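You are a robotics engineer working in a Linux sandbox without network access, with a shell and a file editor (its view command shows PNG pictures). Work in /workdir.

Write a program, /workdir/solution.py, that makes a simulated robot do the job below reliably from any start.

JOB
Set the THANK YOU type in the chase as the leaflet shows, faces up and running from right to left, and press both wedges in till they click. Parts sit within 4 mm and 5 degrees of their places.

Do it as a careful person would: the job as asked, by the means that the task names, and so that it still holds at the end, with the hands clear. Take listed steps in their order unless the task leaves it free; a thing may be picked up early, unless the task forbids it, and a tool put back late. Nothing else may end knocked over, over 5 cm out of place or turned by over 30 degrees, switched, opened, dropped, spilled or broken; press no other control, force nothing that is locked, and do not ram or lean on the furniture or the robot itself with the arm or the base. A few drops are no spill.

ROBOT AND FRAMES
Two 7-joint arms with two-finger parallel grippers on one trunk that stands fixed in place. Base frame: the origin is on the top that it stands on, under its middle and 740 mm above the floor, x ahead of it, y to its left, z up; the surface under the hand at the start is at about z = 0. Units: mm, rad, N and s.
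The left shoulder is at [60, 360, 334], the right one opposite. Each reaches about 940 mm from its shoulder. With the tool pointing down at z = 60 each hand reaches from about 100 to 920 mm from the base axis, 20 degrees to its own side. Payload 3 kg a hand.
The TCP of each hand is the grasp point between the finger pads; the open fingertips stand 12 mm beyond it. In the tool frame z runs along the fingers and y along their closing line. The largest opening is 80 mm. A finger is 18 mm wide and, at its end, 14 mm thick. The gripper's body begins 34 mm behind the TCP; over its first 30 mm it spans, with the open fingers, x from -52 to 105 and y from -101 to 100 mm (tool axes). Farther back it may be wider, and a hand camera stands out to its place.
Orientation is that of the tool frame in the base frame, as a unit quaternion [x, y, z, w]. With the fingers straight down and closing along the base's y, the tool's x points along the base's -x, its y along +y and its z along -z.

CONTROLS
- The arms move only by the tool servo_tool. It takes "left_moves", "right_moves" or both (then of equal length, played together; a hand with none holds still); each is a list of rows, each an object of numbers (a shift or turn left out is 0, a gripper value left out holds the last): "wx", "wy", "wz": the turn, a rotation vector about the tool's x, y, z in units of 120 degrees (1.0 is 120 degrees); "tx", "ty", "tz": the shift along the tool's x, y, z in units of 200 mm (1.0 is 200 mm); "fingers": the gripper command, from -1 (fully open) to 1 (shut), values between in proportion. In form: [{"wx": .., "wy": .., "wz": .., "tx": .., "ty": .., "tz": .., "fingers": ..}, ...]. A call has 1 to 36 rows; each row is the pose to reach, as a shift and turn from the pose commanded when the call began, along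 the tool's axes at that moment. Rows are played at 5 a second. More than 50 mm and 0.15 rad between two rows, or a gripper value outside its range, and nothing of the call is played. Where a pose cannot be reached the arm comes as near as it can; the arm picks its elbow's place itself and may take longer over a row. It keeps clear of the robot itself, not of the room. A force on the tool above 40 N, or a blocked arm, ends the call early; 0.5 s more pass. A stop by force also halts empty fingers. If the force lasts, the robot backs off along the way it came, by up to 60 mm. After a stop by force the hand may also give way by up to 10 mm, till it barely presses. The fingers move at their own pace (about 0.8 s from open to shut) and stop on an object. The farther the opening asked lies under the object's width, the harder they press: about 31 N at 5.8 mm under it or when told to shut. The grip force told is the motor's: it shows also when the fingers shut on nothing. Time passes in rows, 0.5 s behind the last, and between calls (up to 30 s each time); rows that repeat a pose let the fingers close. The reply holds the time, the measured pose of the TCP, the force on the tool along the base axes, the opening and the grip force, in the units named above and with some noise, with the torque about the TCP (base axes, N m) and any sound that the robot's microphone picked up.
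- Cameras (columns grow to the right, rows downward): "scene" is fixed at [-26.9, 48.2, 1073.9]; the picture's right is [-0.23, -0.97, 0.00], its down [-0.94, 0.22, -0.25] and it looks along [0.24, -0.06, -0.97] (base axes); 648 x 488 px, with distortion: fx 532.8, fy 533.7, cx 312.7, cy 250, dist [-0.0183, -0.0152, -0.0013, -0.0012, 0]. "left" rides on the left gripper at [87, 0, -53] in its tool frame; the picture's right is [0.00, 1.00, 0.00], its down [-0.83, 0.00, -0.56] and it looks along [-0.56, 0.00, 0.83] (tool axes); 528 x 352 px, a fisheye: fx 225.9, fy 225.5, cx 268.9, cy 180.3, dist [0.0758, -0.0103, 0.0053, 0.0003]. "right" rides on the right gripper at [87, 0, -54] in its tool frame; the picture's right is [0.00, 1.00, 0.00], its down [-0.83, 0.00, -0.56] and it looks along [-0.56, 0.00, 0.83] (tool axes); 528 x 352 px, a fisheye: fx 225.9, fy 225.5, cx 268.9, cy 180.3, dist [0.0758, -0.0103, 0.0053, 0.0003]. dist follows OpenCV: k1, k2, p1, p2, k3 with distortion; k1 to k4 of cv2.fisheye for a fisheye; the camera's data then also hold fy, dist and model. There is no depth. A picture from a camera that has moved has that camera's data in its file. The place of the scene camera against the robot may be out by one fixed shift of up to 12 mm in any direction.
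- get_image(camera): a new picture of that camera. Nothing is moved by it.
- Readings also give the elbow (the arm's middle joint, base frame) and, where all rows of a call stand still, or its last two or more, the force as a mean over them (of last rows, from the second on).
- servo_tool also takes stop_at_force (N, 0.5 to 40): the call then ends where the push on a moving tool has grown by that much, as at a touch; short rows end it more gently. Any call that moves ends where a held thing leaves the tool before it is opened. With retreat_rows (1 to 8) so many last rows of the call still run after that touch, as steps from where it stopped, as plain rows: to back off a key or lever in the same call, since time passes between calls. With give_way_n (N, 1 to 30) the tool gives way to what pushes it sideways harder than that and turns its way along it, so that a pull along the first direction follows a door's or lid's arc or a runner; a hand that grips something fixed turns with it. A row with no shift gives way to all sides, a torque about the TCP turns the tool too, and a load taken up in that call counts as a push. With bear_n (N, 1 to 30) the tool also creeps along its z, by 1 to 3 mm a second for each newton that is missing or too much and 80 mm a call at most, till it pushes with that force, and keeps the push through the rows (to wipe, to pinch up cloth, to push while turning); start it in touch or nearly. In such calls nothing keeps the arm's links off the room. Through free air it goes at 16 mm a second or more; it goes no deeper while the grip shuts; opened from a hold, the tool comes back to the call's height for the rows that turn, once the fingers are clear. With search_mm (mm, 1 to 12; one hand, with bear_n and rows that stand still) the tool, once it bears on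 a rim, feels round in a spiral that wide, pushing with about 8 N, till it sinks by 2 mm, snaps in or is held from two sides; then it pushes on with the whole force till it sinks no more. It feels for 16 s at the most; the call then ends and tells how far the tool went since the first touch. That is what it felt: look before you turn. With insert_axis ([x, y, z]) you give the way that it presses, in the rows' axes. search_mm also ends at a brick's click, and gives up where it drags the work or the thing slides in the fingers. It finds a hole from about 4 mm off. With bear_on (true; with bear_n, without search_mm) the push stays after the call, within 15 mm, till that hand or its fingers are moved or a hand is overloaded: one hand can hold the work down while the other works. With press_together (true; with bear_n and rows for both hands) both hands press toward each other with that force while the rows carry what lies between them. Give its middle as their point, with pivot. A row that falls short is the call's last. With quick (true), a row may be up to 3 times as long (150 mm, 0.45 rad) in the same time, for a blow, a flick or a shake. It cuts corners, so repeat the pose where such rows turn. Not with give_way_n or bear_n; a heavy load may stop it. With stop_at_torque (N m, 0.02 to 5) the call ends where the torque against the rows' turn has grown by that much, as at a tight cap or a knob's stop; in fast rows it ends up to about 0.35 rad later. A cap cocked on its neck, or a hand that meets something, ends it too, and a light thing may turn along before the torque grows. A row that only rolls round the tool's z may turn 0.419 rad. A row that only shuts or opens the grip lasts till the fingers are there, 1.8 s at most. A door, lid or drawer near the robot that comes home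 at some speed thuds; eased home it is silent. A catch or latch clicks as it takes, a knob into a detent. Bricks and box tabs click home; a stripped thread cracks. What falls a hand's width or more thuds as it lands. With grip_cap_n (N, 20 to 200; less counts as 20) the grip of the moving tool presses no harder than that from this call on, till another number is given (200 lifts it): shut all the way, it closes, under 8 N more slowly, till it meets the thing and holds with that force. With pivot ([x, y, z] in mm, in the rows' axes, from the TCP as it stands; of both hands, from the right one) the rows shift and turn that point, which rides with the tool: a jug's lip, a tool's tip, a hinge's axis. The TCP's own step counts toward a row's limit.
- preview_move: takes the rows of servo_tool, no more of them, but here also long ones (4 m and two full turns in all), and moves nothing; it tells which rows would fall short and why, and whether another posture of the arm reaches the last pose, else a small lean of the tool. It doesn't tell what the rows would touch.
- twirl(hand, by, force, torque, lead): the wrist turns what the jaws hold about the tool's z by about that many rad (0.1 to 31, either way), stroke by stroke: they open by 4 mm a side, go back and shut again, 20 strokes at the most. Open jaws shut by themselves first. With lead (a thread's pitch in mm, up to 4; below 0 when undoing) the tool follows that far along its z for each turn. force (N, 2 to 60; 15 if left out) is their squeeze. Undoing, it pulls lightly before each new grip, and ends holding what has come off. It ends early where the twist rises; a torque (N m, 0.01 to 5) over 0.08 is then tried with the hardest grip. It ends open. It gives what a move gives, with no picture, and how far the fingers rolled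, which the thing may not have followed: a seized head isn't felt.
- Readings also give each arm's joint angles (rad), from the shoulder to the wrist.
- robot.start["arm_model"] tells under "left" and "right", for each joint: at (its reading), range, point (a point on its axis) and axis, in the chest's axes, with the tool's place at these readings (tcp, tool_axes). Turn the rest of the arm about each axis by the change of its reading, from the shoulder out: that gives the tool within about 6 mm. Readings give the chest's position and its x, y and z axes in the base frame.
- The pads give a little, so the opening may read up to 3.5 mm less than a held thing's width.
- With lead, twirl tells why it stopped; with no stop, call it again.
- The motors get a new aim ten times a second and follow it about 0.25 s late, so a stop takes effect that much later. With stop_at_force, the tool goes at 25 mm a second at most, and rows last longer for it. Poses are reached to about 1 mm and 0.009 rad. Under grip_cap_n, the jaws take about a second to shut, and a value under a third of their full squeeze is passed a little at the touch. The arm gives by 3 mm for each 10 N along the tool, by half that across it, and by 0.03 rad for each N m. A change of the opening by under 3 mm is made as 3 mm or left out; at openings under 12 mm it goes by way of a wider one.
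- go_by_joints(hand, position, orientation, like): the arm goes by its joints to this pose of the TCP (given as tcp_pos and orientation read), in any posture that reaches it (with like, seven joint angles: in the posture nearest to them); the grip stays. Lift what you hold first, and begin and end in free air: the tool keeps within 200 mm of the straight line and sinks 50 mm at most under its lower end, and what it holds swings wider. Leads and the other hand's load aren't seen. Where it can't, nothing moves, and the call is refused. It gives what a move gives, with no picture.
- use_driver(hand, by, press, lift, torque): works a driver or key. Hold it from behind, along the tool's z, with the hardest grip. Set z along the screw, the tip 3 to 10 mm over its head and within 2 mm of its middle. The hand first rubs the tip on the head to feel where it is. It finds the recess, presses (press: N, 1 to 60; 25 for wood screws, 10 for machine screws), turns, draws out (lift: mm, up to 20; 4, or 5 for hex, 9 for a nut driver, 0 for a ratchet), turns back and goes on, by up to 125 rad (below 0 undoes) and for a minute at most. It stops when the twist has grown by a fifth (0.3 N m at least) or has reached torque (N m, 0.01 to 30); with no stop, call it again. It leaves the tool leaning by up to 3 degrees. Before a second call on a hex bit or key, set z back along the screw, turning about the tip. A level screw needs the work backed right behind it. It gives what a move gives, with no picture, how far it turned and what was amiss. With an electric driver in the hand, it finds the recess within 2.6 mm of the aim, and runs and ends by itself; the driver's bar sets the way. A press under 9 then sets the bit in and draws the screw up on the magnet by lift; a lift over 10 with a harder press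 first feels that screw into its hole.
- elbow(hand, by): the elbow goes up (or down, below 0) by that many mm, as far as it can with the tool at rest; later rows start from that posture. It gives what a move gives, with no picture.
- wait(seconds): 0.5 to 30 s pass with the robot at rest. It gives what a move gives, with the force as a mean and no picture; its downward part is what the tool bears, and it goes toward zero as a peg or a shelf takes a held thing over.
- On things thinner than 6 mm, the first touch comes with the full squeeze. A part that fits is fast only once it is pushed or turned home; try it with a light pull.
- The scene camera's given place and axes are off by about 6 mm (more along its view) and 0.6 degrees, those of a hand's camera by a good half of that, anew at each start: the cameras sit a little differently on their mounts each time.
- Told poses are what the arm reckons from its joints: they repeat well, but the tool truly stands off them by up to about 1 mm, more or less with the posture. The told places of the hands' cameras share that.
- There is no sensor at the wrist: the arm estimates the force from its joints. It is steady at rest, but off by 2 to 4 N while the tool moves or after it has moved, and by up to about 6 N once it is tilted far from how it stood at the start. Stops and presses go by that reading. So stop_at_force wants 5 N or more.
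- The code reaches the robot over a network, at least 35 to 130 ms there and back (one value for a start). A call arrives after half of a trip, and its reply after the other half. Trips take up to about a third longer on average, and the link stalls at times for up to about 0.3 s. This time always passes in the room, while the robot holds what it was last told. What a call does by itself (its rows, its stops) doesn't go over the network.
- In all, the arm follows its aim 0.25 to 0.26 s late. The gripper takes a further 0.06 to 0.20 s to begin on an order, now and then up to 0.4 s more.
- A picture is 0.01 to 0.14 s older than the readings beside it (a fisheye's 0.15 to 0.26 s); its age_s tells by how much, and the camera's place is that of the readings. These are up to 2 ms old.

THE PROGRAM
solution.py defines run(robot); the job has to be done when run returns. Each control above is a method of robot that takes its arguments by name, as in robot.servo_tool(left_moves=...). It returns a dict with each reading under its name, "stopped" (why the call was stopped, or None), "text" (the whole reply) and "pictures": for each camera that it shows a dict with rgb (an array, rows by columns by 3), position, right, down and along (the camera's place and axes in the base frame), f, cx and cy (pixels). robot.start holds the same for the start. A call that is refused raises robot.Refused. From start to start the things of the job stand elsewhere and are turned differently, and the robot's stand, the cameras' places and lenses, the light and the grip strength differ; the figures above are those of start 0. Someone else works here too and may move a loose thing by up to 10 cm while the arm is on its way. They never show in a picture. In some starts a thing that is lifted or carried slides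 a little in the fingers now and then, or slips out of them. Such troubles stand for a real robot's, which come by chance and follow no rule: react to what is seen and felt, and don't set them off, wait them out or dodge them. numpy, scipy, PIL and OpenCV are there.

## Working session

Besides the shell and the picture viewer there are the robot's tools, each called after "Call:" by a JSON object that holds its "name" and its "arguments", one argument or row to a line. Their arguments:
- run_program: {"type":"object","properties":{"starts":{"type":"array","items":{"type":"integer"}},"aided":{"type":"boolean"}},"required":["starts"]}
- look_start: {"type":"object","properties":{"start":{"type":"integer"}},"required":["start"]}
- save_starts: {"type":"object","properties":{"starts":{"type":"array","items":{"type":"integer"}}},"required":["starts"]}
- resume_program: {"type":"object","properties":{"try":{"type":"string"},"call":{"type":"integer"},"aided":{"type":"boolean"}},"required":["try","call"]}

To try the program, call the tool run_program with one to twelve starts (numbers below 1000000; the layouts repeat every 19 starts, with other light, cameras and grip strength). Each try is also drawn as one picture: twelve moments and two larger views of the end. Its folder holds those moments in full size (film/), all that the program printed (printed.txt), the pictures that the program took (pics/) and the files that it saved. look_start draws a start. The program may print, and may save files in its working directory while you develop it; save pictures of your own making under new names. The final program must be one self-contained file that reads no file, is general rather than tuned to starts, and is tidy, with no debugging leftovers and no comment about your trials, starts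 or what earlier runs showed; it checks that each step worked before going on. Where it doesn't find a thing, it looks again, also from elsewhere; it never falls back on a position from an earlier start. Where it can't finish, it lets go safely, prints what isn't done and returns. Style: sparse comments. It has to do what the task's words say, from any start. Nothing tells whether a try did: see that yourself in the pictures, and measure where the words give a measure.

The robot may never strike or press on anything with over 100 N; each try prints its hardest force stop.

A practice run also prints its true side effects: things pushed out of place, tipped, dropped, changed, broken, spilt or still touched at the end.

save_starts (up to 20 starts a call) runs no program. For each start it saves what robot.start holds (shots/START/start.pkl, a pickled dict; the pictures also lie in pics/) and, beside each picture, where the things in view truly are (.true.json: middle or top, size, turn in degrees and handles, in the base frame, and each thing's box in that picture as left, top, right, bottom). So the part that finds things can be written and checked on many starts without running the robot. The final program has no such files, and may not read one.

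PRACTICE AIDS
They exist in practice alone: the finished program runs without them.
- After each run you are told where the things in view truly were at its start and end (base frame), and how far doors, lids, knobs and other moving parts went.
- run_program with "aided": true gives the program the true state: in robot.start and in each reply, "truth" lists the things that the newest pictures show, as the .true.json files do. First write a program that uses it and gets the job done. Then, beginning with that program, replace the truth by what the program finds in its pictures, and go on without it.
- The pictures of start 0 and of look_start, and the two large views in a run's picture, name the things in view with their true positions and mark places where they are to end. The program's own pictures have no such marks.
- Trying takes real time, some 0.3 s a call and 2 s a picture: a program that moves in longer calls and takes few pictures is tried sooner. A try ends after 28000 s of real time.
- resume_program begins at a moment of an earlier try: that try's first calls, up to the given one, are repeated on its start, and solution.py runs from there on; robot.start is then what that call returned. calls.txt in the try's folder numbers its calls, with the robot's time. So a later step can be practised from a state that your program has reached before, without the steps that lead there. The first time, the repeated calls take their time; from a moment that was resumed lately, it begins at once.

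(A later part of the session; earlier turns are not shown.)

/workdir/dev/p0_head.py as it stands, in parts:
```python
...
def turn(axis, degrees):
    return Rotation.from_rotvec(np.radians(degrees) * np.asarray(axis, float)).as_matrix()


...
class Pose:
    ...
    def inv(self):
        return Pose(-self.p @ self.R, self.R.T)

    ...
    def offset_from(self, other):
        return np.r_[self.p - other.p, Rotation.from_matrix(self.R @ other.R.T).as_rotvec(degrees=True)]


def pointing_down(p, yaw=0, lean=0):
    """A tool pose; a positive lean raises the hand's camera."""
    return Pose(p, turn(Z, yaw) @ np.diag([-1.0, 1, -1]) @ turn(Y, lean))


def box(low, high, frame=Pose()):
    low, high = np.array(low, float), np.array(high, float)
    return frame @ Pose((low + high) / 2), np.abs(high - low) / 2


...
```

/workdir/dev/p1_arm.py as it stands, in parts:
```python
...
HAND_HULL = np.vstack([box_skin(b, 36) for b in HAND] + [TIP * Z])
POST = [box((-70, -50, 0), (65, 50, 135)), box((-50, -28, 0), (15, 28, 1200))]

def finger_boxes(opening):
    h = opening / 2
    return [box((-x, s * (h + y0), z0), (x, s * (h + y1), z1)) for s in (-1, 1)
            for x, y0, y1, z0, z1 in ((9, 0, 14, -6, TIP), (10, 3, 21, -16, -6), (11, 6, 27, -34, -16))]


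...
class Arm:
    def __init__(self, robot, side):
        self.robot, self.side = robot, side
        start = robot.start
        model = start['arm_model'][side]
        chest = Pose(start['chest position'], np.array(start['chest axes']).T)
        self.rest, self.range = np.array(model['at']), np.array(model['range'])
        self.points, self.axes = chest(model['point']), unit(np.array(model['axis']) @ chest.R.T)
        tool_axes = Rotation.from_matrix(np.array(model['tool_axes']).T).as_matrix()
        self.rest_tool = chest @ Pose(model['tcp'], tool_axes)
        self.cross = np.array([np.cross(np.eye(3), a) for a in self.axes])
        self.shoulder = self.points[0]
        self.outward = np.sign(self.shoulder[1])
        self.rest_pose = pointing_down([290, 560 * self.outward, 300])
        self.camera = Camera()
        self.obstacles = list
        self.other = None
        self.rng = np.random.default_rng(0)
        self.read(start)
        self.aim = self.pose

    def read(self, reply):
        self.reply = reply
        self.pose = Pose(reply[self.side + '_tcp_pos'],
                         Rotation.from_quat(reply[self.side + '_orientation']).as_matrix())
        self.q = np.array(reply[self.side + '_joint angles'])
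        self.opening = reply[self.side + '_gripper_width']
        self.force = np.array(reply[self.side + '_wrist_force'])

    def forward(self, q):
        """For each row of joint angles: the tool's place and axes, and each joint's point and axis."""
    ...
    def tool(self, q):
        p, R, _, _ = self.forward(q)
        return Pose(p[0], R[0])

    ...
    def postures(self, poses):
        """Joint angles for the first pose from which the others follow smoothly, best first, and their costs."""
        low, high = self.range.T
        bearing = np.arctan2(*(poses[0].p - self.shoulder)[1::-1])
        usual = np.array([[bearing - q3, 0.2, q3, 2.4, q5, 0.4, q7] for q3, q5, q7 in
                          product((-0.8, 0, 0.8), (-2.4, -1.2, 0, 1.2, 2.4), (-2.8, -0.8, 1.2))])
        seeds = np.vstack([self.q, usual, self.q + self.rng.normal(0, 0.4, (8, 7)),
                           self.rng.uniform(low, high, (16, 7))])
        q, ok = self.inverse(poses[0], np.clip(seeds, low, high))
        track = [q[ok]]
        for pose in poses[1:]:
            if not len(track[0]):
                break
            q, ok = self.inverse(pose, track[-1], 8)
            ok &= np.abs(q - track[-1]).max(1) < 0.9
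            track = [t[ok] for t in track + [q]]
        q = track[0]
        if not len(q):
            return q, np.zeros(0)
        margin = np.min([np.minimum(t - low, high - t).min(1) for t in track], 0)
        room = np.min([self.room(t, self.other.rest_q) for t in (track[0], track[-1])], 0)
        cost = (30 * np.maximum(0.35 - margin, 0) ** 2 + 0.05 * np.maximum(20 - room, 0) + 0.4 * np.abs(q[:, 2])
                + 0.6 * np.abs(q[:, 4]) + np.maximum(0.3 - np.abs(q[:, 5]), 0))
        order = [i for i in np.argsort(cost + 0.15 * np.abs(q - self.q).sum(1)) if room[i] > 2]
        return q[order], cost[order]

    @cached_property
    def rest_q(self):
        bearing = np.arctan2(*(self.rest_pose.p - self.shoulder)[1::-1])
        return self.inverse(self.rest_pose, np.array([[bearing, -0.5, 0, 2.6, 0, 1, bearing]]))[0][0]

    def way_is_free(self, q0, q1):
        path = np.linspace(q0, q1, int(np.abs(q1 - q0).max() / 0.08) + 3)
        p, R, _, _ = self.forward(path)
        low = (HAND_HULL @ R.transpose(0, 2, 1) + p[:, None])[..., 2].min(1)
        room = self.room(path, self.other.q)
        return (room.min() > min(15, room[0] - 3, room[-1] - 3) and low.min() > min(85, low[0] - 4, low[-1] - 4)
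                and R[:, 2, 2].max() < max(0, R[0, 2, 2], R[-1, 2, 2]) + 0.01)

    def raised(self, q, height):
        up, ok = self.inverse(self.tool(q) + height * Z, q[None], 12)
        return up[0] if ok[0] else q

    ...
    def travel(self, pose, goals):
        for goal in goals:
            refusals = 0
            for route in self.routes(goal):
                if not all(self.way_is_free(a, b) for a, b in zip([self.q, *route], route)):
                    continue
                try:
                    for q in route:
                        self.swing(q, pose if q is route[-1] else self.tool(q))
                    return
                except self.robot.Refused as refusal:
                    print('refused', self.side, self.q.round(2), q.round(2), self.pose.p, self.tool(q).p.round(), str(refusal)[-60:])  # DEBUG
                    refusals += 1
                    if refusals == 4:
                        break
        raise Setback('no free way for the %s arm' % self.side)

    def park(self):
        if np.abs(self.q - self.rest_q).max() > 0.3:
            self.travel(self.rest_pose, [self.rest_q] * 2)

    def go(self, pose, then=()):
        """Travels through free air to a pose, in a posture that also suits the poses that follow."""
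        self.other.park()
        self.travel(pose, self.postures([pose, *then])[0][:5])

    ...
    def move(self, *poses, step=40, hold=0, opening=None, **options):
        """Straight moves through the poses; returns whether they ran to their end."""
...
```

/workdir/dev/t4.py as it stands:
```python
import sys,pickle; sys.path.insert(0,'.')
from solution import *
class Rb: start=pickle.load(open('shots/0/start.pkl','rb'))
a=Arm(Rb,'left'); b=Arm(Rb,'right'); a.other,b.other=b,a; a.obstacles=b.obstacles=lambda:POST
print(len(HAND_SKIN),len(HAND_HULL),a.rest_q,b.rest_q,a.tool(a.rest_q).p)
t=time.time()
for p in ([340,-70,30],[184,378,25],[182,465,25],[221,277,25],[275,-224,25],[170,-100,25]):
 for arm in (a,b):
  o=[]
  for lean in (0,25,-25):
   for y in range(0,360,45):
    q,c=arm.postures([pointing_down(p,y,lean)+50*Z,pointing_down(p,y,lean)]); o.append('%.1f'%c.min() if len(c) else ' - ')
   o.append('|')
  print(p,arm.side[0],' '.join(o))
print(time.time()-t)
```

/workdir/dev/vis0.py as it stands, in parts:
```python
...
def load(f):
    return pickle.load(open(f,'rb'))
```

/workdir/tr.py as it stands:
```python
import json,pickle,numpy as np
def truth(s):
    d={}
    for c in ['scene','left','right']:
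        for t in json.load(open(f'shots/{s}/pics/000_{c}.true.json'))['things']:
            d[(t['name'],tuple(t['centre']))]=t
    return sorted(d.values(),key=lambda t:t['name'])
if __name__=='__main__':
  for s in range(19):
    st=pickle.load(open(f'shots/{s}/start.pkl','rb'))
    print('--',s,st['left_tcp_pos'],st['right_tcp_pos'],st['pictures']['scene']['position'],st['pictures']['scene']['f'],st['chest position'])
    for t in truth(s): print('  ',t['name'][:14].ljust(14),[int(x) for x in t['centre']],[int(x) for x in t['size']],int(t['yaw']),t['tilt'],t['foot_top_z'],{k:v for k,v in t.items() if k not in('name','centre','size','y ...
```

```bash
cd /workdir; python3 - <<'EOF'
s=open('dev/p1_arm.py').read()
s=s.replace("""        bearing = np.arctan2(*(poses[0].p - self.shoulder)[1::-1])
        usual""","""        bearing = np.arctan2(*(poses[0].p - self.shoulder)[1::-1]) * self.axes[0, 2]
        usual""")
a=s.index("    @cached_property\n    def rest_q"); b=s.index("    def way_is_free")
s=s[:a]+s[b:]
s=s.replace("        self.rest_pose = pointing_down([290, 560 * self.outward, 300])\n","")
s=s.replace("self.other.rest_q","PARKED").replace("self.travel(self.rest_pose, [self.rest_q] * 2)","self.travel(self.tool(PARKED), [PARKED] * 2)").replace("self.rest_q","PARKED")
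s=s.replace("\n\n\ndef finger_boxes","\nPARKED = np.array([0, -0.5, -0.6, 2.45, -0.3, 1.15, -0.4])\n\n\ndef finger_boxes")
open('dev/p1_arm.py','w').write(s)
EOF
sed -i 's/a.rest_q,b.rest_q,a.tool(a.rest_q).p/a.tool(PARKED).p,b.tool(PARKED).p,b.tool(PARKED).R,b.forward(PARKED)[2][0,3]/' dev/t4.py
cat dev/p0_head.py dev/p1_arm.py dev/x2.py > solution.py; python3 dev/t4.py
```

```text
742 163 [386.11 613.99 344.09] [ 386.1  -613.71  344.13] [[-1.    0.01 -0.01]
 [ 0.01  1.    0.01]
 [ 0.01  0.01 -1.  ]] [ -31.64 -406.49  643.95]
[340, -70, 30] l 0.0 0.1 0.6 0.0 0.0 0.0 0.0 0.0 | 0.3 0.4 0.9 0.7 0.7 0.4 0.2 0.1 | 1.1 3.0 0.5 0.1 0.3 0.4 0.5 0.6 |
[340, -70, 30] r 0.0 0.0 0.0 0.1 0.1 0.1 1.0 0.0 | 0.2 0.0 0.2 0.5 1.0 1.8 1.0 0.5 | 1.3 1.8 1.0 0.5 0.2 0.0 0.7 0.7 |
[184, 378, 25] l  -   -   -   -   -   -   -   -  |  -   -   -   -   -   -   -   -  |  -   -   -   -   -  4.2  -   -  |
[184, 378, 25] r  -   -   -   -   -   -   -   -  |  -   -   -   -   -   -   -   -  |  -   -   -   -  0.2  -   -   -  |
[182, 465, 25] l  -   -   -   -   -   -   -   -  |  -   -  4.1  -   -   -   -   -  |  -   -   -   -   -   -  4.4  -  |
[182, 465, 25] r  -   -   -   -   -   -   -   -  |  -   -   -   -   -   -   -   -  |  -   -   -   -   -   -   -   -  |
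[221, 277, 25] l  -   -   -   -   -   -   -   -  |  -  3.7  -   -   -   -  3.9  -  |  -   -  3.8  -   -  4.3  -   -  |
[221, 277, 25] r 0.7 0.9 0.5 0.2 0.2 0.9 0.7  -  | 0.2 0.6  -   -   -   -  0.6 0.3 |  -   -  0.4 0.3 0.2 0.6  -   -  |
[275, -224, 25] l 0.0 1.2 0.3 0.0 0.0 0.0 0.0 0.0 | 0.2 0.3 0.7 0.8 0.5 0.3 0.1 0.1 | 2.1 3.5 0.2 0.1 0.2 0.3 0.4 0.8 |
[275, -224, 25] r 2.2 2.4 2.1 2.2 2.3 2.1 2.2 2.2 | 1.6 1.2 2.4 2.4 4.1  -  3.0 3.3 | 4.1 5.5  -  3.3 1.6 1.2 2.3 2.2 |
[170, -100, 25] l 0.1 1.6 0.2 0.1 0.1 0.2 0.1 0.3 | 0.3 0.7 2.5 1.5 1.1 1.0 0.1 0.2 |  -  1.7 0.1 0.2 0.4 0.6 2.3  -  |
[170, -100, 25] r 3.0 3.0 3.3 2.6 2.5 2.6 2.5 3.0 | 1.7 0.5 1.4 2.1 3.7 3.3 2.8 1.8 |  -  3.4 2.8 1.7 1.7 0.5 1.4  -  |
7.407138824462891
```

Call:
{"name": "run_program", "arguments": {
  "starts": [0,11],
  "aided": true
}}

```text
start 0: the program ran to its end; ended at 222 s after 174 calls; force stops 1, the hardest at 87 N; side effects: none; picture: runs/009_start0/film.png
truly, at the start (base frame, mm): letter t block middle [369.0, 238.0, 20.0], turned -92.0 degrees; letter h block middle [290.0, 108.0, 20.0], turned -92.0 degrees; letter a block middle [468.0, 343.0, 18.0], turned -20.0 degrees; letter n block middle [443.0, 170.0, 20.0], turned -92.0 degrees; letter k block middle [295.0, 306.0, 20.0], turned -92.0 degrees; spacer bar middle [359.0, -284.0, 16.0], turned 18.0 degrees; heart ornament middle [368.0, 172.0, 20.0], turned -92.0 degrees; letter y block middle [478.0, 260.0, 20.0], turned -17.0 degrees; letter o block middle [473.0, 96.0, 20.0], turned 30.0 degrees; letter u block middle [191.0, 258.0, 12.0], turned -37.0 degrees; flower ornament middle [174.0, 134.0, 12.0], turned 60.0 degrees; spacer bar middle [253.0, -394.0, 16.0], turned -94.0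 degrees; locking wedge middle [296.0, -363.0, 16.0], turned 15.0 degrees; locking wedge middle [308.0, -399.0, 16.0], turned -163.0 degrees; type leaflet middle [611.0, -92.0, 133.0], turned -89.0 degrees; type chase middle [340.0, -70.0, 10.0], turned -90.0 degrees
truly, at the end (base frame, mm): letter t block middle [369.0, 238.0, 20.0], turned -92.0 degrees; letter h block middle [290.0, 108.0, 20.0], turned -92.0 degrees; letter a block middle [468.0, 343.0, 18.0], turned -20.0 degrees; letter n block middle [443.0, 170.0, 20.0], turned -92.0 degrees; letter k block middle [295.0, 306.0, 20.0], turned -92.0 degrees; spacer bar middle [358.0, -299.0, 16.0], turned 45.0 degrees; heart ornament middle [368.0, 172.0, 20.0], turned -92.0 degrees; letter y block middle [478.0, 260.0, 20.0], turned -17.0 degrees; letter o block middle [473.0, 96.0, 20.0], turned 30.0 degrees; letter u block middle [191.0, 258.0, 12.0], turned -37.0 degrees; flower ornament middle [174.0, 134.0, 12.0], turned 60.0 degrees; spacer bar middle [253.0, -394.0, 16.0], turned -94.0 degrees; locking wedge middle [297.0, -377.0, 16.0], turned 0.0 degrees; locking wedge middle [308.0, -411.0, 16.0], turned -180.0 degrees; furniture board middle [343.0, -362.0, 4.0], turned -87.0 degrees
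-405.8  231. ] [ 253. -394.  138.] it found no way there; nothing moved
refused left [ 1.16  1.07  0.38  0.7  -0.35  1.43 -1.81] [ 1.11  1.09  0.42  0.85 -0.41  1.26 -1.76] [ 266.6 -405.8  231. ] [ 266. -404.  157.] it found no way there; nothing moved
no free way for the left arm
refused left [ 1.16  1.07  0.38  0.7  -0.35  1.43 -1.81] [ 1.1   1.11  0.4   1.02 -0.4   1.09 -3.31] [ 266.6 -405.8  231. ] [ 253. -394.   88.] it found no way there; nothing moved
refused left [ 1.14  1.05  0.39  0.79 -0.37  1.35 -2.57] [ 1.1   1.11  0.4   1.02 -0.4   1.09 -3.31] [ 263.4 -405.3  208.8] [ 253. -394.   88.] it found no way there; nothing moved
refused left [ 1.17  1.06  0.39  0.63 -0.36  1.49 -2.59] [ 1.09  1.03  0.41  1.03 -0.39  1.15 -3.31] [ 263.9 -404.9  258.2] [ 253. -394.  138.] it found no way there; nothing moved
refused left [ 1.17  1.06  0.39  0.63 -0.36  1.49 -2.59] [ 1.13  1.09  0.39  0.82 -0.38  1.29 -2.95] [ 263.9 -404.9  258.2] [ 263. -407.  172.] it found no way there; nothing moved
refused left [ 1.17  1.06  0.39  0.63 -0.36  1.49 -2.59] [ 1.09  1.11  0.42  1.02 -0.42  1.09 -3.3 ] [ 263.9 -404.9  258.2] [ 253. -394.   88.] it found no way there; nothing moved
refused left [ 1.13  1.06  0.44  0.74 -0.41  1.4  -2.96] [ 1.09  1.11  0.42  1.02 -0.42  1.09 -3.3 ] [ 263.1 -406.6  221.2] [ 253. -394.   88.] it found no way there; nothing moved
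refused left [ 1.13  1.06  0.44  0.74 -0.41  1.4  -2.96] [ 1.08  1.04  0.43  1.03 -0.4   1.16 -3.3 ] [ 263.4 -406.7  221.3] [ 253. -394.  138.] it found no way there; nothing moved
refused left [ 1.13  1.06  0.44  0.74 -0.41  1.4  -2.96] [ 1.11  1.09  0.43  0.88 -0.41  1.24 -3.13] [ 263.4 -406.7  221.3] [ 260. -405.  154.] it found no way there; nothing moved
refused left [ 1.13  1.06  0.44  0.74 -0.41  1.4  -2.96] [ 1.08  1.11  0.42  1.01 -0.42  1.09 -3.3 ] [ 263.4 -406.7  221.3] [ 253. -394.   88.] it found no way there; nothing moved
refused left [ 1.13  1.06  0.44  0.74 -0.41  1.4  -2.96] [ 1.07  1.04  0.44  1.03 -0.41  1.16 -3.3 ] [ 263.4 -406.6  221.2] [ 253. -394.  138.] it found no way there; nothing moved
refused left [ 1.13  1.06  0.44  0.74 -0.41  1.4  -2.96] [ 1.11  1.09  0.43  0.88 -0.42  1.24 -3.13] [ 263.4 -406.6  221.2] [ 261. -405.  154.] it found no way there; nothing moved
stopped (left hand): the force on the tool passed its limit at 87 N (the readings are from after the stop); the commanded pose is now the measured one
locking we [308.0, -399.0, 16.0] left [1.0, 1.0, 1.0, 1.0]
time 221.8 146.8

start 11: the program ran to its end; ended at 269 s after 196 calls; force stops 0; side effects: none; picture: runs/009_start11/film.png
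truly, at the start (base frame, mm): letter t block middle [484.0, 373.0, 16.0], turned -177.0 degrees; letter h block middle [390.0, 166.0, 18.0], turned -67.0 degrees; letter a block middle [426.0, 410.0, 20.0], turned -90.0 degrees; letter n block middle [475.0, 304.0, 19.0], turned -72.0 degrees; letter k block middle [184.0, 378.0, 12.0], turned 19.0 degrees; spacer bar middle [453.0, -285.0, 13.0], turned -83.0 degrees; heart ornament middle [350.0, 278.0, 20.0], turned -90.0 degrees; letter y block middle [359.0, 465.0, 15.0], turned 109.0 degrees; letter o block middle [458.0, 208.0, 20.0], turned 95.0 degrees; letter u block middle [180.0, 284.0, 12.0], turned -104.0 degrees; flower ornament middle [182.0, 465.0, 12.0], turned 62.0 degrees; spacer bar middle [365.0, -295.0, 16.0], turned -86.0 degrees; locking wedge middle [246.0, -111.0, 13.0], turned 156.0 degrees; locking wedge middle [297.0, -287.0, 16.0], turned -29.0 degrees; type leaflet middle [610.0, 30.0, 133.0], turned -90.0 degrees; type chase middle [340.0, 30.0, 10.0], turned -90.0 degrees
truly, at the end (base frame, mm): letter t block middle [484.0, 373.0, 16.0], turned -177.0 degrees; letter h block middle [390.0, 166.0, 18.0], turned -67.0 degrees; letter a block middle [426.0, 410.0, 20.0], turned -90.0 degrees; letter n block middle [475.0, 304.0, 19.0], turned -72.0 degrees; letter k block middle [184.0, 378.0, 12.0], turned 19.0 degrees; spacer bar middle [453.0, -285.0, 13.0], turned -83.0 degrees; heart ornament middle [350.0, 278.0, 20.0], turned -90.0 degrees; letter y block middle [359.0, 465.0, 15.0], turned 109.0 degrees; letter o block middle [458.0, 208.0, 20.0], turned 95.0 degrees; letter u block middle [180.0, 284.0, 12.0], turned -104.0 degrees; spacer bar middle [365.0, -295.0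, 16.0], turned -86.0 degrees; locking wedge middle [246.0, -111.0, 13.0], turned 156.0 degrees; locking wedge middle [297.0, -287.0, 16.0], turned -29.0 degrees
0.71  0.4   1.78 -0.39  0.73 -1.27] [469.2  53.8 219.8] [180. 284.  84.] it found no way there; nothing moved
refused right [ 0.72  0.42  0.47  1.89 -0.5   0.96 -1.08] [ 1.02  0.71  0.4   1.78 -0.39  0.73 -1.27] [342.8 191.5 201.7] [180. 284.  84.] it found no way there; nothing moved
refused right [ 0.7   0.35  0.49  1.86 -0.45  1.05 -1.13] [ 0.99  0.62  0.44  1.79 -0.34  0.81 -1.3 ] [342.9 191.3 250.5] [180. 284. 134.] it found no way there; nothing moved
refused right [ 0.69  0.28  0.52  1.77 -0.38  1.19 -1.19] [ 1.5   0.75  0.16  2.06 -0.92  1.41 -1.19] [343.7 191.8 321. ] [161.  56.  11.] it found no way there; nothing moved
refused right [ 0.69  0.28  0.52  1.77 -0.38  1.19 -1.19] [ 0.89  0.75  0.55  1.77 -0.53  0.77 -1.19] [343.7 191.8 321. ] [180. 284.  84.] it found no way there; nothing moved
refused right [ 0.77  0.45  0.56  1.73 -0.42  1.08 -1.22] [ 0.89  0.75  0.55  1.77 -0.53  0.77 -1.19] [277.7 252.8 251.9] [180. 284.  84.] it found no way there; nothing moved
refused right [ 0.76  0.4   0.59  1.67 -0.37  1.18 -1.26] [ 0.86  0.66  0.6   1.78 -0.48  0.85 -1.22] [278.4 252.8 302.7] [180. 284. 134.] it found no way there; nothing moved
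refused right [ 0.76  0.4   0.59  1.67 -0.37  1.18 -1.26] [ 1.    0.6   0.59  2.35 -0.96  1.02 -0.89] [278.4 252.8 302.7] [87. 29.  5.] it found no way there; nothing moved
refused right [ 0.76  0.37  0.6   1.59 -0.35  1.28 -1.29] [ 1.04  0.6   0.39  1.79 -0.3   0.8  -1.32] [279.1 252.9 351.9] [180. 284. 134.] it found no way there; nothing moved
refused right [ 0.77  0.35  0.61  1.44 -0.33  1.45 -1.32] [ 1.3   0.54  0.21  1.38 -0.2   1.07 -1.33] [278.9 252.3 421.2] [153. 377. 327.] it found no way there; nothing moved
refused right [ 0.65  0.34  0.53  1.2   0.9   1.26 -0.85] [ 1.03  0.57  0.4   1.79 -0.29  0.84 -1.33] [266.4 314.3 648.1] [180. 284. 154.] it found no way there; nothing moved
refused right [ 0.57  0.62  0.55  1.93  0.27  0.24 -1.09] [ 1.06  0.7   0.35  1.78 -0.34  0.72 -1.3 ] [381.9 262.7 161.5] [180. 284.  84.] it found no way there; nothing moved
no free way for the right arm
heart orna [350.0, 278.0, 20.0] right [1.0, 1.0]
letter o b [458.0, 208.0, 20.0] left [0.0, 0.3]
letter h b [390.0, 166.0, 18.0] left [0.3, 0.3]
locking we [246.0, -111.0, 13.0] left [1.0, 1.0, 1.0, 2.1]
furniture  [349.0, -212.0, 4.0] left [1.0, 1.0]
spacer bar [453.0, -285.0, 13.0] right [0.0, 0.1]
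locking we [297.0, -287.0, 16.0] left [1.0, 1.0, 1.0, 3.1]
spacer bar [365.0, -295.0, 16.0] left [1.0, 1.0]
time 269.2 237.5
```

```bash
cd /workdir; cut -c1-190 runs/009_start0/printed.txt | awk '/^refused/{n++; if(n%4==1)print; next}{print}' | head -50; tail -22 runs/009_start0/calls.txt | cut -c1-260
```

```text
letter a b [468.0, 343.0, 18.0] left [0.0, 0.0]
letter k b [295.0, 306.0, 20.0] right [1.0, 1.0]
letter y b [478.0, 260.0, 20.0] left [0.0, 0.0]
letter u b [191.0, 258.0, 12.0] right [1.2]
letter t b [369.0, 238.0, 20.0] right [1.0, 1.0]
heart orna [368.0, 172.0, 20.0] left [0.8, 0.8]
letter n b [443.0, 170.0, 20.0] left [0.0, 0.0]
flower orn [174.0, 134.0, 12.0] right [1.0, 1.0]
letter h b [290.0, 108.0, 20.0] right [1.0, 1.0]
letter o b [473.0, 96.0, 20.0] left [0.0, 0.4]
spacer bar [359.0, -284.0, 16.0] left [1.0, 1.0]
furniture  [343.0, -362.0, 4.0] left [1.0, 1.0]
locking we [296.0, -363.0, 16.0] left [1.0, 1.0, 1.0, 1.0]
spacer bar [253.0, -394.0, 16.0] left [1.7, 1.7]
refused left [ 1.23  0.98  0.04  1.19 -0.04  0.98 -3.18] [ 1.14  1.09  0.31  1.02 -0.31  1.07 -1.77] [ 295.7 -362.5   87.7] [ 253. -394.   88.] it found no way there; nothing moved
refused left [ 1.19  0.85  0.17  1.03 -0.14  1.28 -2.49] [ 1.15  1.09  0.29  1.02 -0.29  1.07 -1.78] [ 271.8 -378.5  239.9] [ 253. -394.   88.] it found no way there; nothing moved
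refused left [ 1.24  1.01  0.21  0.58 -0.19  1.56 -2.01] [ 1.07  1.12  0.45  1.01 -0.45  1.1  -1.72] [ 263.2 -396.   303.1] [ 253. -394.   88.] it found no way there; nothing moved
refused left [ 1.12  1.09  0.38  0.85 -0.37  1.27 -1.81] [ 1.16  1.08  0.27  1.02 -0.28  1.07 -1.78] [ 271.9 -401.1  161. ] [ 253. -394.   88.] it found no way there; nothing moved
refused left [ 1.19  1.06  0.38  0.58 -0.35  1.54 -1.83] [ 1.06  1.12  0.46  1.01 -0.47  1.1  -1.71] [ 261.5 -401.8  278.4] [ 253. -394.   88.] it found no way there; nothing moved
no free way for the left arm
refused left [ 1.16  1.07  0.38  0.7  -0.35  1.43 -1.81] [ 1.1   1.11  0.4   1.02 -0.4   1.09 -3.31] [ 266.6 -405.8  231. ] [ 253. -394.   88.] it found no way there; nothing moved
refused left [ 1.17  1.06  0.39  0.63 -0.36  1.49 -2.59] [ 1.09  1.11  0.42  1.02 -0.42  1.09 -3.3 ] [ 263.9 -404.9  258.2] [ 253. -394.   88.] it found no way there; nothing moved
refused left [ 1.13  1.06  0.44  0.74 -0.41  1.4  -2.96] [ 1.08  1.11  0.42  1.01 -0.42  1.09 -3.3 ] [ 263.4 -406.7  221.3] [ 253. -394.   88.] it found no way there; nothing moved
stopped (left hand): the force on the tool passed its limit at 87 N (the readings are from after the stop); the commanded pose is now the measured one
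locking we [308.0, -399.0, 16.0] left [1.0, 1.0, 1.0, 1.0]
time 221.8 146.8
122 187.9 s go_by_joints
123 188.9 s go_by_joints
124 189.7 s go_by_joints
125 190.8 s go_by_joints
126 191.9 s go_by_joints
127 193.0 s go_by_joints
128 194.1 s go_by_joints
129 194.9 s go_by_joints
130 196.9 s go_by_joints
131 198.0 s go_by_joints
132 199.5 s go_by_joints
133 200.3 s go_by_joints
134 201.2 s go_by_joints
135 202.9 s go_by_joints
136 205.8 s go_by_joints
137 206.2 s get_image
138 209.1 s go_by_joints
139 209.6 s get_image
140 216.7 s go_by_joints
141 217.2 s get_image
142 219.4 s go_by_joints
143 221.8 s go_by_joints
```

View /workdir/runs/009_start0/film.png

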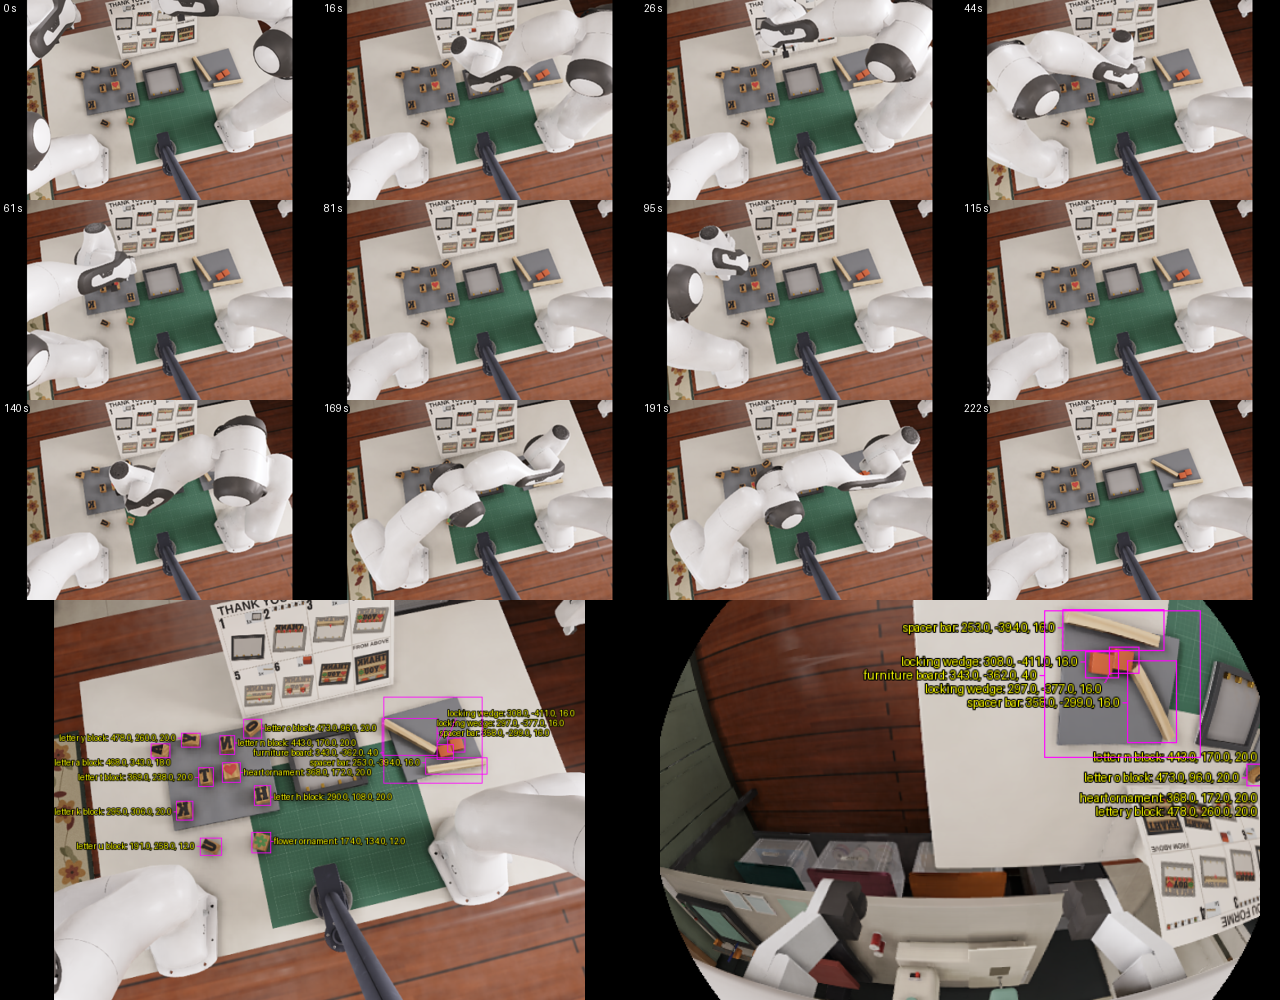

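```bash
cd /workdir; python3 - <<'EOF'
import pickle,numpy as np
np.set_printoptions(precision=2,suppress=True,linewidth=200)
log=pickle.load(open('runs/009_start0/log.pkl','rb'))
for l in log[-9:]:
    print(l['tag'][:34],l['side'],l['tool'][0],l['q'],[ (t['name'][:6],t['centre'][:2]) for t in l['truth'] if 'wedge' in t['name']])
EOF
sed -n 100,124p runs/009_start0/calls.txt | tr '\n' ';'; echo; ls runs/009_start0 runs/009_start0/film; cut -c1-200 runs/009_start11/printed.txt | awk '/^refused/{n++; if(n%6==1)print; next}{print}' | head -30
```

```text
spacer bar[359.0, -284.0, 16.0] left [ 359.  -283.8   87.8] [ 1.14  0.8  -0.    1.52  0.    0.82 -0.12] [('lockin', [296.0, -363.0]), ('lockin', [308.0, -399.0])]
furniture board[343.0, -362.0, 4.0 left [ 342.6 -362.    75.9] [ 1.19  1.07  0.01  1.04 -0.01  1.03 -1.89] [('lockin', [296.0, -363.0]), ('lockin', [308.0, -399.0])]
furniture board[343.0, -362.0, 4.0 left [ 342.9 -362.2   75.9] [ 1.19  1.07  0.01  1.05 -0.01  1.02 -0.32] [('lockin', [296.0, -363.0]), ('lockin', [308.0, -399.0])]
locking wedge[296.0, -363.0, 16.0] left [ 296.  -363.1   88.3] [ 1.23  0.98  0.04  1.19 -0.04  0.97 -1.61] [('lockin', [296.0, -363.0]), ('lockin', [308.0, -399.0])]
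locking wedge[296.0, -363.0, 16.0] left [ 295.8 -363.    87.8] [ 1.25  0.98  0.02  1.19 -0.02  0.97 -0.04] [('lockin', [296.0, -363.0]), ('lockin', [308.0, -399.0])]
locking wedge[296.0, -363.0, 16.0] left [ 295.7 -362.5   87.7] [ 1.23  0.98  0.04  1.19 -0.04  0.98 -3.18] [('lockin', [296.0, -363.0]), ('lockin', [308.0, -399.0])]
locking wedge[308.0, -399.0, 16.0] left [ 307.3 -398.8   87.5] [ 1.24  1.2   0.03  0.77 -0.03  1.17 -1.58] [('lockin', [297.0, -377.0]), ('lockin', [308.0, -411.0])]
locking wedge[308.0, -399.0, 16.0] left [ 307.3 -398.8   87.8] [ 1.23  1.2   0.05  0.77 -0.05  1.16 -3.14] [('lockin', [297.0, -377.0]), ('lockin', [308.0, -411.0])]
locking wedge[308.0, -399.0, 16.0] left [ 307.6 -399.1   88.5] [ 1.25  1.2   0.01  0.77 -0.01  1.17  1.56] [('lockin', [297.0, -377.0]), ('lockin', [308.0, -411.0])]
100 153.0 s go_by_joints;101 153.5 s get_image;102 154.8 s go_by_joints;103 157.1 s go_by_joints;104 158.0 s go_by_joints;105 158.5 s get_image;106 161.4 s go_by_joints;107 161.9 s get_image;108 165.3 s go_by_joints;109 165.8 s get_image;110 168.7 s go_by_joints;111 169.1 s get_image;112 171.9 s go_by_joints;113 172.3 s get_image;114 175.2 s go_by_joints;115 175.7 s get_image;116 180.7 s go_by_joints;117 181.2 s get_image;118 182.5 s go_by_joints;119 184.2 s go_by_joints;120 185.6 s go_by_joints;121 186.6 s go_by_joints;122 187.9 s go_by_joints;123 188.9 s go_by_joints;124 189.7 s go_by_joints;
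runs/009_start0:
calls.txt
film
film.png
log.pkl
pics
printed.txt
solution.py

runs/009_start0/film:
00_0s.png
01_16s.png
02_26s.png
03_44s.png
04_61s.png
05_81s.png
06_95s.png
07_115s.png
08_140s.png
09_169s.png
10_191s.png
11_222s.png
letter y b [359.0, 465.0, 15.0] left [2.2, 2.2]
flower orn [182.0, 465.0, 12.0] left [5.9]
letter a b [426.0, 410.0, 20.0] left [0.5, 0.6]
letter k b [184.0, 378.0, 12.0] right [4.0]
refused right [ 0.44  0.34  0.16  1.67 -0.46  1.32 -1.19] [ 0.88  1.27  0.91  1.02 -0.67  1.28 -1.88] [619.1 -79.7 309.4] [184. 378.  84.] it found no way there; nothing moved
refused right [ 0.92  1.08  0.94  0.87 -0.55  1.55 -1.89] [ 0.86  1.21  0.96  1.03 -0.67  1.35 -1.86] [187.4 380.  249.2] [184. 378. 134.] it found no way there; nothing moved
refused right [ 1.    1.18  0.95  0.7  -0.63  1.62 -1.91] [ 0.85  1.31  0.98  1.01 -0.75  1.31 -1.85] [197.  389.6 236.4] [184. 378.  84.] it found no way there; nothing moved
refused right [ 1.1   1.22  0.94  0.46 -0.65  1.75 -1.95] [ 0.81  1.3   1.12  1.02 -0.84  1.41 -1.81] [201.5 388.7 263.9] [184. 378. 134.] it found no way there; nothing moved
no free way for the right arm
letter t b [484.0, 373.0, 16.0] left [0.0, 0.0]
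letter n b [475.0, 304.0, 19.0] left [0.0, 0.0]
letter u b [180.0, 284.0, 12.0] right [1.8]
refused right [ 0.75  0.24  0.2   1.72 -0.31  1.23 -1.16] [ 1.    0.71  0.42  1.78 -0.41  0.74 -1.26] [469.4 112.  351.5] [180. 284.  84.] it found no way there; nothing moved
refused right [ 0.7   0.35  0.49  1.86 -0.45  1.05 -1.13] [ 0.99  0.62  0.44  1.79 -0.34  0.81 -1.3 ] [342.9 191.3 250.5] [180. 284. 134.] it found no way there; nothing moved
refused right [ 0.76  0.37  0.6   1.59 -0.35  1.28 -1.29] [ 1.04  0.6   0.39  1.79 -0.3   0.8  -1.32] [279.1 252.9 351.9] [180. 284. 134.] it found no way there; nothing moved
no free way for the right arm
heart orna [350.0, 278.0, 20.0] right [1.0, 1.0]
letter o b [458.0, 208.0, 20.0] left [0.0, 0.3]
letter h b [390.0, 166.0, 18.0] left [0.3, 0.3]
locking we [246.0, -111.0, 13.0] left [1.0, 1.0, 1.0, 2.1]
furniture  [349.0, -212.0, 4.0] left [1.0, 1.0]
spacer bar [453.0, -285.0, 13.0] right [0.0, 0.1]
locking we [297.0, -287.0, 16.0] left [1.0, 1.0, 1.0, 3.1]
spacer bar [365.0, -295.0, 16.0] left [1.0, 1.0]
time 269.2 237.5
```

```bash
cd /workdir; python3 - <<'EOF'
s=open('dev/p1_arm.py').read()
a=s.index("    def way_is_free"); b=s.index("    def raised")
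s=s[:a]+'''    def way_is_free(self, route):
        path = np.vstack([np.linspace(a, b, int(np.abs(b - a).max() / 0.08) + 3)
                          for a, b in zip([self.q, *route], route)])
        p, R, _, _ = self.forward(path)
        low = (HAND_HULL @ R.transpose(0, 2, 1) + p[:, None])[..., 2].min(1)
        if low.min() < min(100, low[0] - 4, low[-1] - 4) or R[:, 2, 2].max() > 0:
            return False
        room = self.room(path, self.other.q)
        return room.min() > min(20, room[0] - 3, room[-1] - 3)

'''+s[b:]
s=s.replace("if not all(self.way_is_free(a, b) for a, b in zip([self.q, *route], route)):","if not self.way_is_free(route):")
open('dev/p1_arm.py','w').write(s)
EOF
python3 - <<'EOF'
from tr import *
for s in range(19):
    o=[]
    for t in truth(s):
        x,y,z=t['centre']; d=np.hypot(x-60,abs(y)-360)
        if d<215: o.append(f"{t['name'][:8]}({x:.0f},{y:.0f}) d{d:.0f} y{t['yaw']:.0f} t{t['tilt']}")
    print(s,' | '.join(o))
EOF
cat > dev/x3.py <<'EOF'

class Camera: pass
np.set_printoptions(precision=2, suppress=True, linewidth=200)
def long_row(a, pose):
    rel = a.aim.inv() @ pose
    v = np.r_[rel.p / 200, Rotation.from_matrix(rel.R).as_rotvec(degrees=True) / 120]
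    return dict(zip(('tx', 'ty', 'tz', 'wx', 'wy', 'wz'), v.tolist()))
def run(robot):
    L, R = Arm(robot, 'left'), Arm(robot, 'right')
    L.other, R.other = R, L
    obs = POST + [box((-2000, -2000, -100), (2000, 2000, 0)), box((0, -210, 0), (60, 210, 297), Pose((514, 30, 0), turn(Y, 27)))]
    L.obstacles = R.obstacles = lambda: obs
    for a in (L, R): a.move(Pose([400, a.pose.p[1], 330], a.pose.R))
    for a, start, yaw, end in ((R, (330, 284, 130), 0, (130, 284, 130)), (R, (330, 284, 130), 90, (130, 284, 130)),
                               (R, (330, 340, 130), 180, (130, 340, 130)), (L, (380, 378, 130), 0, (150, 378, 130))):
        a.go(pointing_down(start, yaw))
        rep = robot.preview_move(**{a.side + '_moves': [long_row(a, pointing_down(p, yaw)) for p in np.linspace(start, end, 11)[1:]]})
        print(a.side, yaw, {k: v for k, v in rep.items() if k != 'truth'})
EOF
cat dev/p0_head.py dev/p1_arm.py dev/x3.py > solution.py
```

```text
0 letter u(191,258) d166 y-37 t0 | spacer b(253,-394) d196 y-94 t0
1 letter k(265,398) d208 y-47 t0 | letter u(196,262) d168 y38 t0 | locking (256,-339) d197 y-136 t90
2 letter u(184,267) d155 y-5 t0 | locking (239,-295) d190 y77 t74
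3 letter u(178,200) d199 y-51 t0 | locking (237,-379) d178 y135 t78
4 letter u(174,208) d190 y92 t0 | locking (259,-310) d205 y-156 t90
5 letter k(177,229) d176 y105 t0
6 flower o(186,195) d208 y167 t0 | letter k(196,305) d147 y16 t0 | locking (262,-335) d204 y18 t90
7 letter k(270,397) d213 y-113 t0
8 letter k(186,231) d180 y169 t0
9 locking (256,-363) d196 y112 t90
10 flower o(191,209) d200 y14 t0 | letter k(194,342) d135 y68 t0 | locking (247,-257) d213 y125 t90 | locking (272,-392) d214 y-177 t90
11 flower o(182,465) d161 y62 t0 | letter k(184,378) d125 y19 t0 | letter u(180,284) d142 y-104 t0
12 letter k(172,187) d206 y66 t0 | locking (260,-354) d200 y43 t90
13 flower o(171,291) d131 y-2 t0 | letter k(174,395) d119 y165 t0 | letter u(170,191) d202 y111 t0 | locking (241,-264) d205 y7 t88 | spacer b(270,-384) d211 y20 t11
14 flower o(133,183) d191 y85 t0 | locking (223,-355) d163 y56 t90 | locking (190,-410) d139 y-53 t95
15 letter u(197,243) d180 y159 t0 | locking (258,-403) d203 y25 t90
16 letter u(221,277) d181 y85 t0 | locking (261,-431) d213 y-94 t90
17 letter k(174,275) d142 y119 t0 | letter u(182,183) d215 y-116 t0
18 letter k(134,256) d128 y70 t0 | locking (262,-423) d212 y-1 t90 | locking (228,-467) d199 y151 t90 | spacer b(211,-336) d153 y80 t0
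```

Call:
{"name": "run_program", "arguments": {
  "starts": [11]
}}

```text
start 11: the program ran to its end; ended at 20 s after 13 calls; force stops 0; side effects: none; picture: runs/010_start11/film.png
truly, at the start (base frame, mm): letter t block middle [484.0, 373.0, 16.0], turned -177.0 degrees; letter h block middle [390.0, 166.0, 18.0], turned -67.0 degrees; letter a block middle [426.0, 410.0, 20.0], turned -90.0 degrees; letter n block middle [475.0, 304.0, 19.0], turned -72.0 degrees; letter k block middle [184.0, 378.0, 12.0], turned 19.0 degrees; spacer bar middle [453.0, -285.0, 13.0], turned -83.0 degrees; heart ornament middle [350.0, 278.0, 20.0], turned -90.0 degrees; letter y block middle [359.0, 465.0, 15.0], turned 109.0 degrees; letter o block middle [458.0, 208.0, 20.0], turned 95.0 degrees; letter u block middle [180.0, 284.0, 12.0], turned -104.0 degrees; flower ornament middle [182.0, 465.0, 12.0], turned 62.0 degrees; spacer bar middle [365.0, -295.0, 16.0], turned -86.0 degrees; locking wedge middle [246.0, -111.0, 13.0], turned 156.0 degrees; locking wedge middle [297.0, -287.0, 16.0], turned -29.0 degrees; type leaflet middle [610.0, 30.0, 133.0], turned -90.0 degrees; type chase middle [340.0, 30.0, 10.0], turned -90.0 degrees
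truly, at the end (base frame, mm): letter t block middle [484.0, 373.0, 16.0], turned -177.0 degrees; letter h block middle [390.0, 166.0, 18.0], turned -67.0 degrees; letter a block middle [426.0, 410.0, 20.0], turned -90.0 degrees; letter n block middle [475.0, 304.0, 19.0], turned -72.0 degrees; letter k block middle [184.0, 378.0, 12.0], turned 19.0 degrees; spacer bar middle [453.0, -285.0, 13.0], turned -83.0 degrees; heart ornament middle [350.0, 278.0, 20.0], turned -90.0 degrees; letter y block middle [359.0, 465.0, 15.0], turned 109.0 degrees; letter o block middle [458.0, 208.0, 20.0], turned 95.0 degrees; letter u block middle [180.0, 284.0, 12.0], turned -104.0 degrees; flower ornament middle [182.0, 465.0, 12.0], turned 62.0 degrees; spacer bar middle [365.0, -295.0, 16.0], turned -86.0 degrees; locking wedge middle [246.0, -111.0, 13.0], turned 156.0 degrees; locking wedge middle [297.0, -287.0, 16.0], turned -29.0 degrees; type board middle [350.0, 310.0, 4.0], turned -90.0 degrees; type chase middle [340.0, 30.0, 10.0], turned -90.0 degrees
right 0 {'stopped': None, 'text': 'right hand would fall short: row 8, 9, 10 (row 8: the arm would meet the other arm; short by 20.0 mm and 0.0 rad; no clear posture reaches the last pose from here)', 'right hand would fall short': 'row 8, 9, 10 (row 8: the arm would meet the other arm; short by 20.0 mm and 0.0 rad; no clear posture reaches the last pose from here)', 'pictures': {}}
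right 90 {'stopped': None, 'text': "right hand would fall short: row 7, 8, 9, 10 (row 7: the arm would meet the robot's body; short by 19.0 mm and 0.0 rad; no clear posture reaches the last pose from here)", 'right hand would fall short': "row 7, 8, 9, 10 (row 7: the arm would meet the robot's body; short by 19.0 mm and 0.0 rad; no clear posture reaches the last pose from here)", 'pictures': {}}
right 180 {'stopped': None, 'text': 'right hand would fall short: row 6, 7, 8, 9, 10 (row 6: the arm would meet the other arm; short by 10.0 mm and 0.0 rad; no clear posture reaches the last pose from here)', 'right hand would fall short': 'row 6, 7, 8, 9, 10 (row 6: the arm would meet the other arm; short by 10.0 mm and 0.0 rad; no clear posture reaches the last pose from here)', 'pictures': {}}
left 0 {'stopped': None, 'text': "left hand would fall short: row 2, 3, 4, 5, 6, 7, 8, 9, 10 (row 2: the arm would meet the robot's body; short by 4.0 mm and 0.0 rad; no clear posture reaches the last pose from here)", 'left hand would fall short': "row 2, 3, 4, 5, 6, 7, 8, 9, 10 (row 2: the arm would meet the robot's body; short by 4.0 mm and 0.0 rad; no clear posture reaches the last pose from here)", 'pictures': {}}
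```

```bash
cd /workdir; cat > dev/x3.py <<'EOF'

import pickle
class Camera: pass
np.set_printoptions(precision=2, suppress=True, linewidth=200)
def leaning(p, bearing, lean, spin):
    return Pose(p, turn(Z, bearing) @ turn(Y, lean) @ turn(Z, spin) @ np.diag([-1.0, 1, -1]))
def run(robot):
    L, R = Arm(robot, 'left'), Arm(robot, 'right')
    L.other, R.other = R, L
    lf = [t for t in robot.start['truth'] if 'leaflet' in t['name']][0]
    obs = POST + [box((-2000, -2000, -100), (2000, 2000, 0)), box((0, -210, 0), (60, 210, 297), Pose((lf['centre'][0] - 96, lf['centre'][1], 0), turn(Y, 27)))]
    L.obstacles = R.obstacles = lambda: obs
    for a in (L, R): a.move(Pose([400, a.pose.p[1], 330], a.pose.R))
    base = np.array([60, 360, 0.]); log = []
    cases = [(R, -90 + 25, b, lean, spin) for b, lean, spin in ((0, 0, 0), (0, 0, 90), (-40, 30, 0), (-40, 30, 180))]
    cases += [(R, -30, b, lean, spin) for b, lean, spin in ((0, 0, 0), (0, 0, 180), (-30, 30, 0), (-30, 30, 180), (-70, 40, 180), (10, 40, 180))]
    cases += [(R, 0, b, lean, spin) for b, lean, spin in ((-45, 35, 180), (-10, 35, 180))]
    cases += [(L, d, d + b, lean, spin) for d in (-10, 35) for b, lean, spin in ((0, 0, 180), (0, 25, 180), (0, 45, 0), (0, 45, 180), (40, 45, 0), (-40, 45, 0), (40, 45, 180), (-40, 45, 180))]
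    for a, d, b, lean, spin in cases:
        u = turn(Z, d) @ X
        far = 330 if a is L and lean < 30 else 230
        P = [leaning(base + r * u + 90 * Z, b, lean, spin) for r in np.arange(far, 95, -15)]
        try: a.go(P[0] + 40 * Z, P[:2])
        except Setback as e: print(a.side, d, b, lean, spin, e); continue
        a.move(P[0]); q0 = a.q
        a.move(*P[1:], hold=2)
        r = np.linalg.norm((a.pose.p - base)[:2])
        print(a.side, d, b, lean, spin, 'r %.0f' % r, a.pose.offset_from(P[-1])[2:].round(), a.q, 'room %.0f' % a.room(a.q[None], a.other.q)[0], a.reply['stopped'], [k + str(v)[:90] for k, v in a.reply.items() if 'short' in k or 'note' in k])
        log.append((a.side, d, b, lean, spin, a.q, a.other.q, a.reply['text']))
        a.aim = a.pose
        a.move(P[0], P[0] + 40 * Z, step=25); a.aim = a.pose
    pickle.dump(log, open('log.pkl', 'wb'))
EOF
cat dev/p0_head.py dev/p1_arm.py dev/x3.py > solution.py
```

```text
(no output)
```

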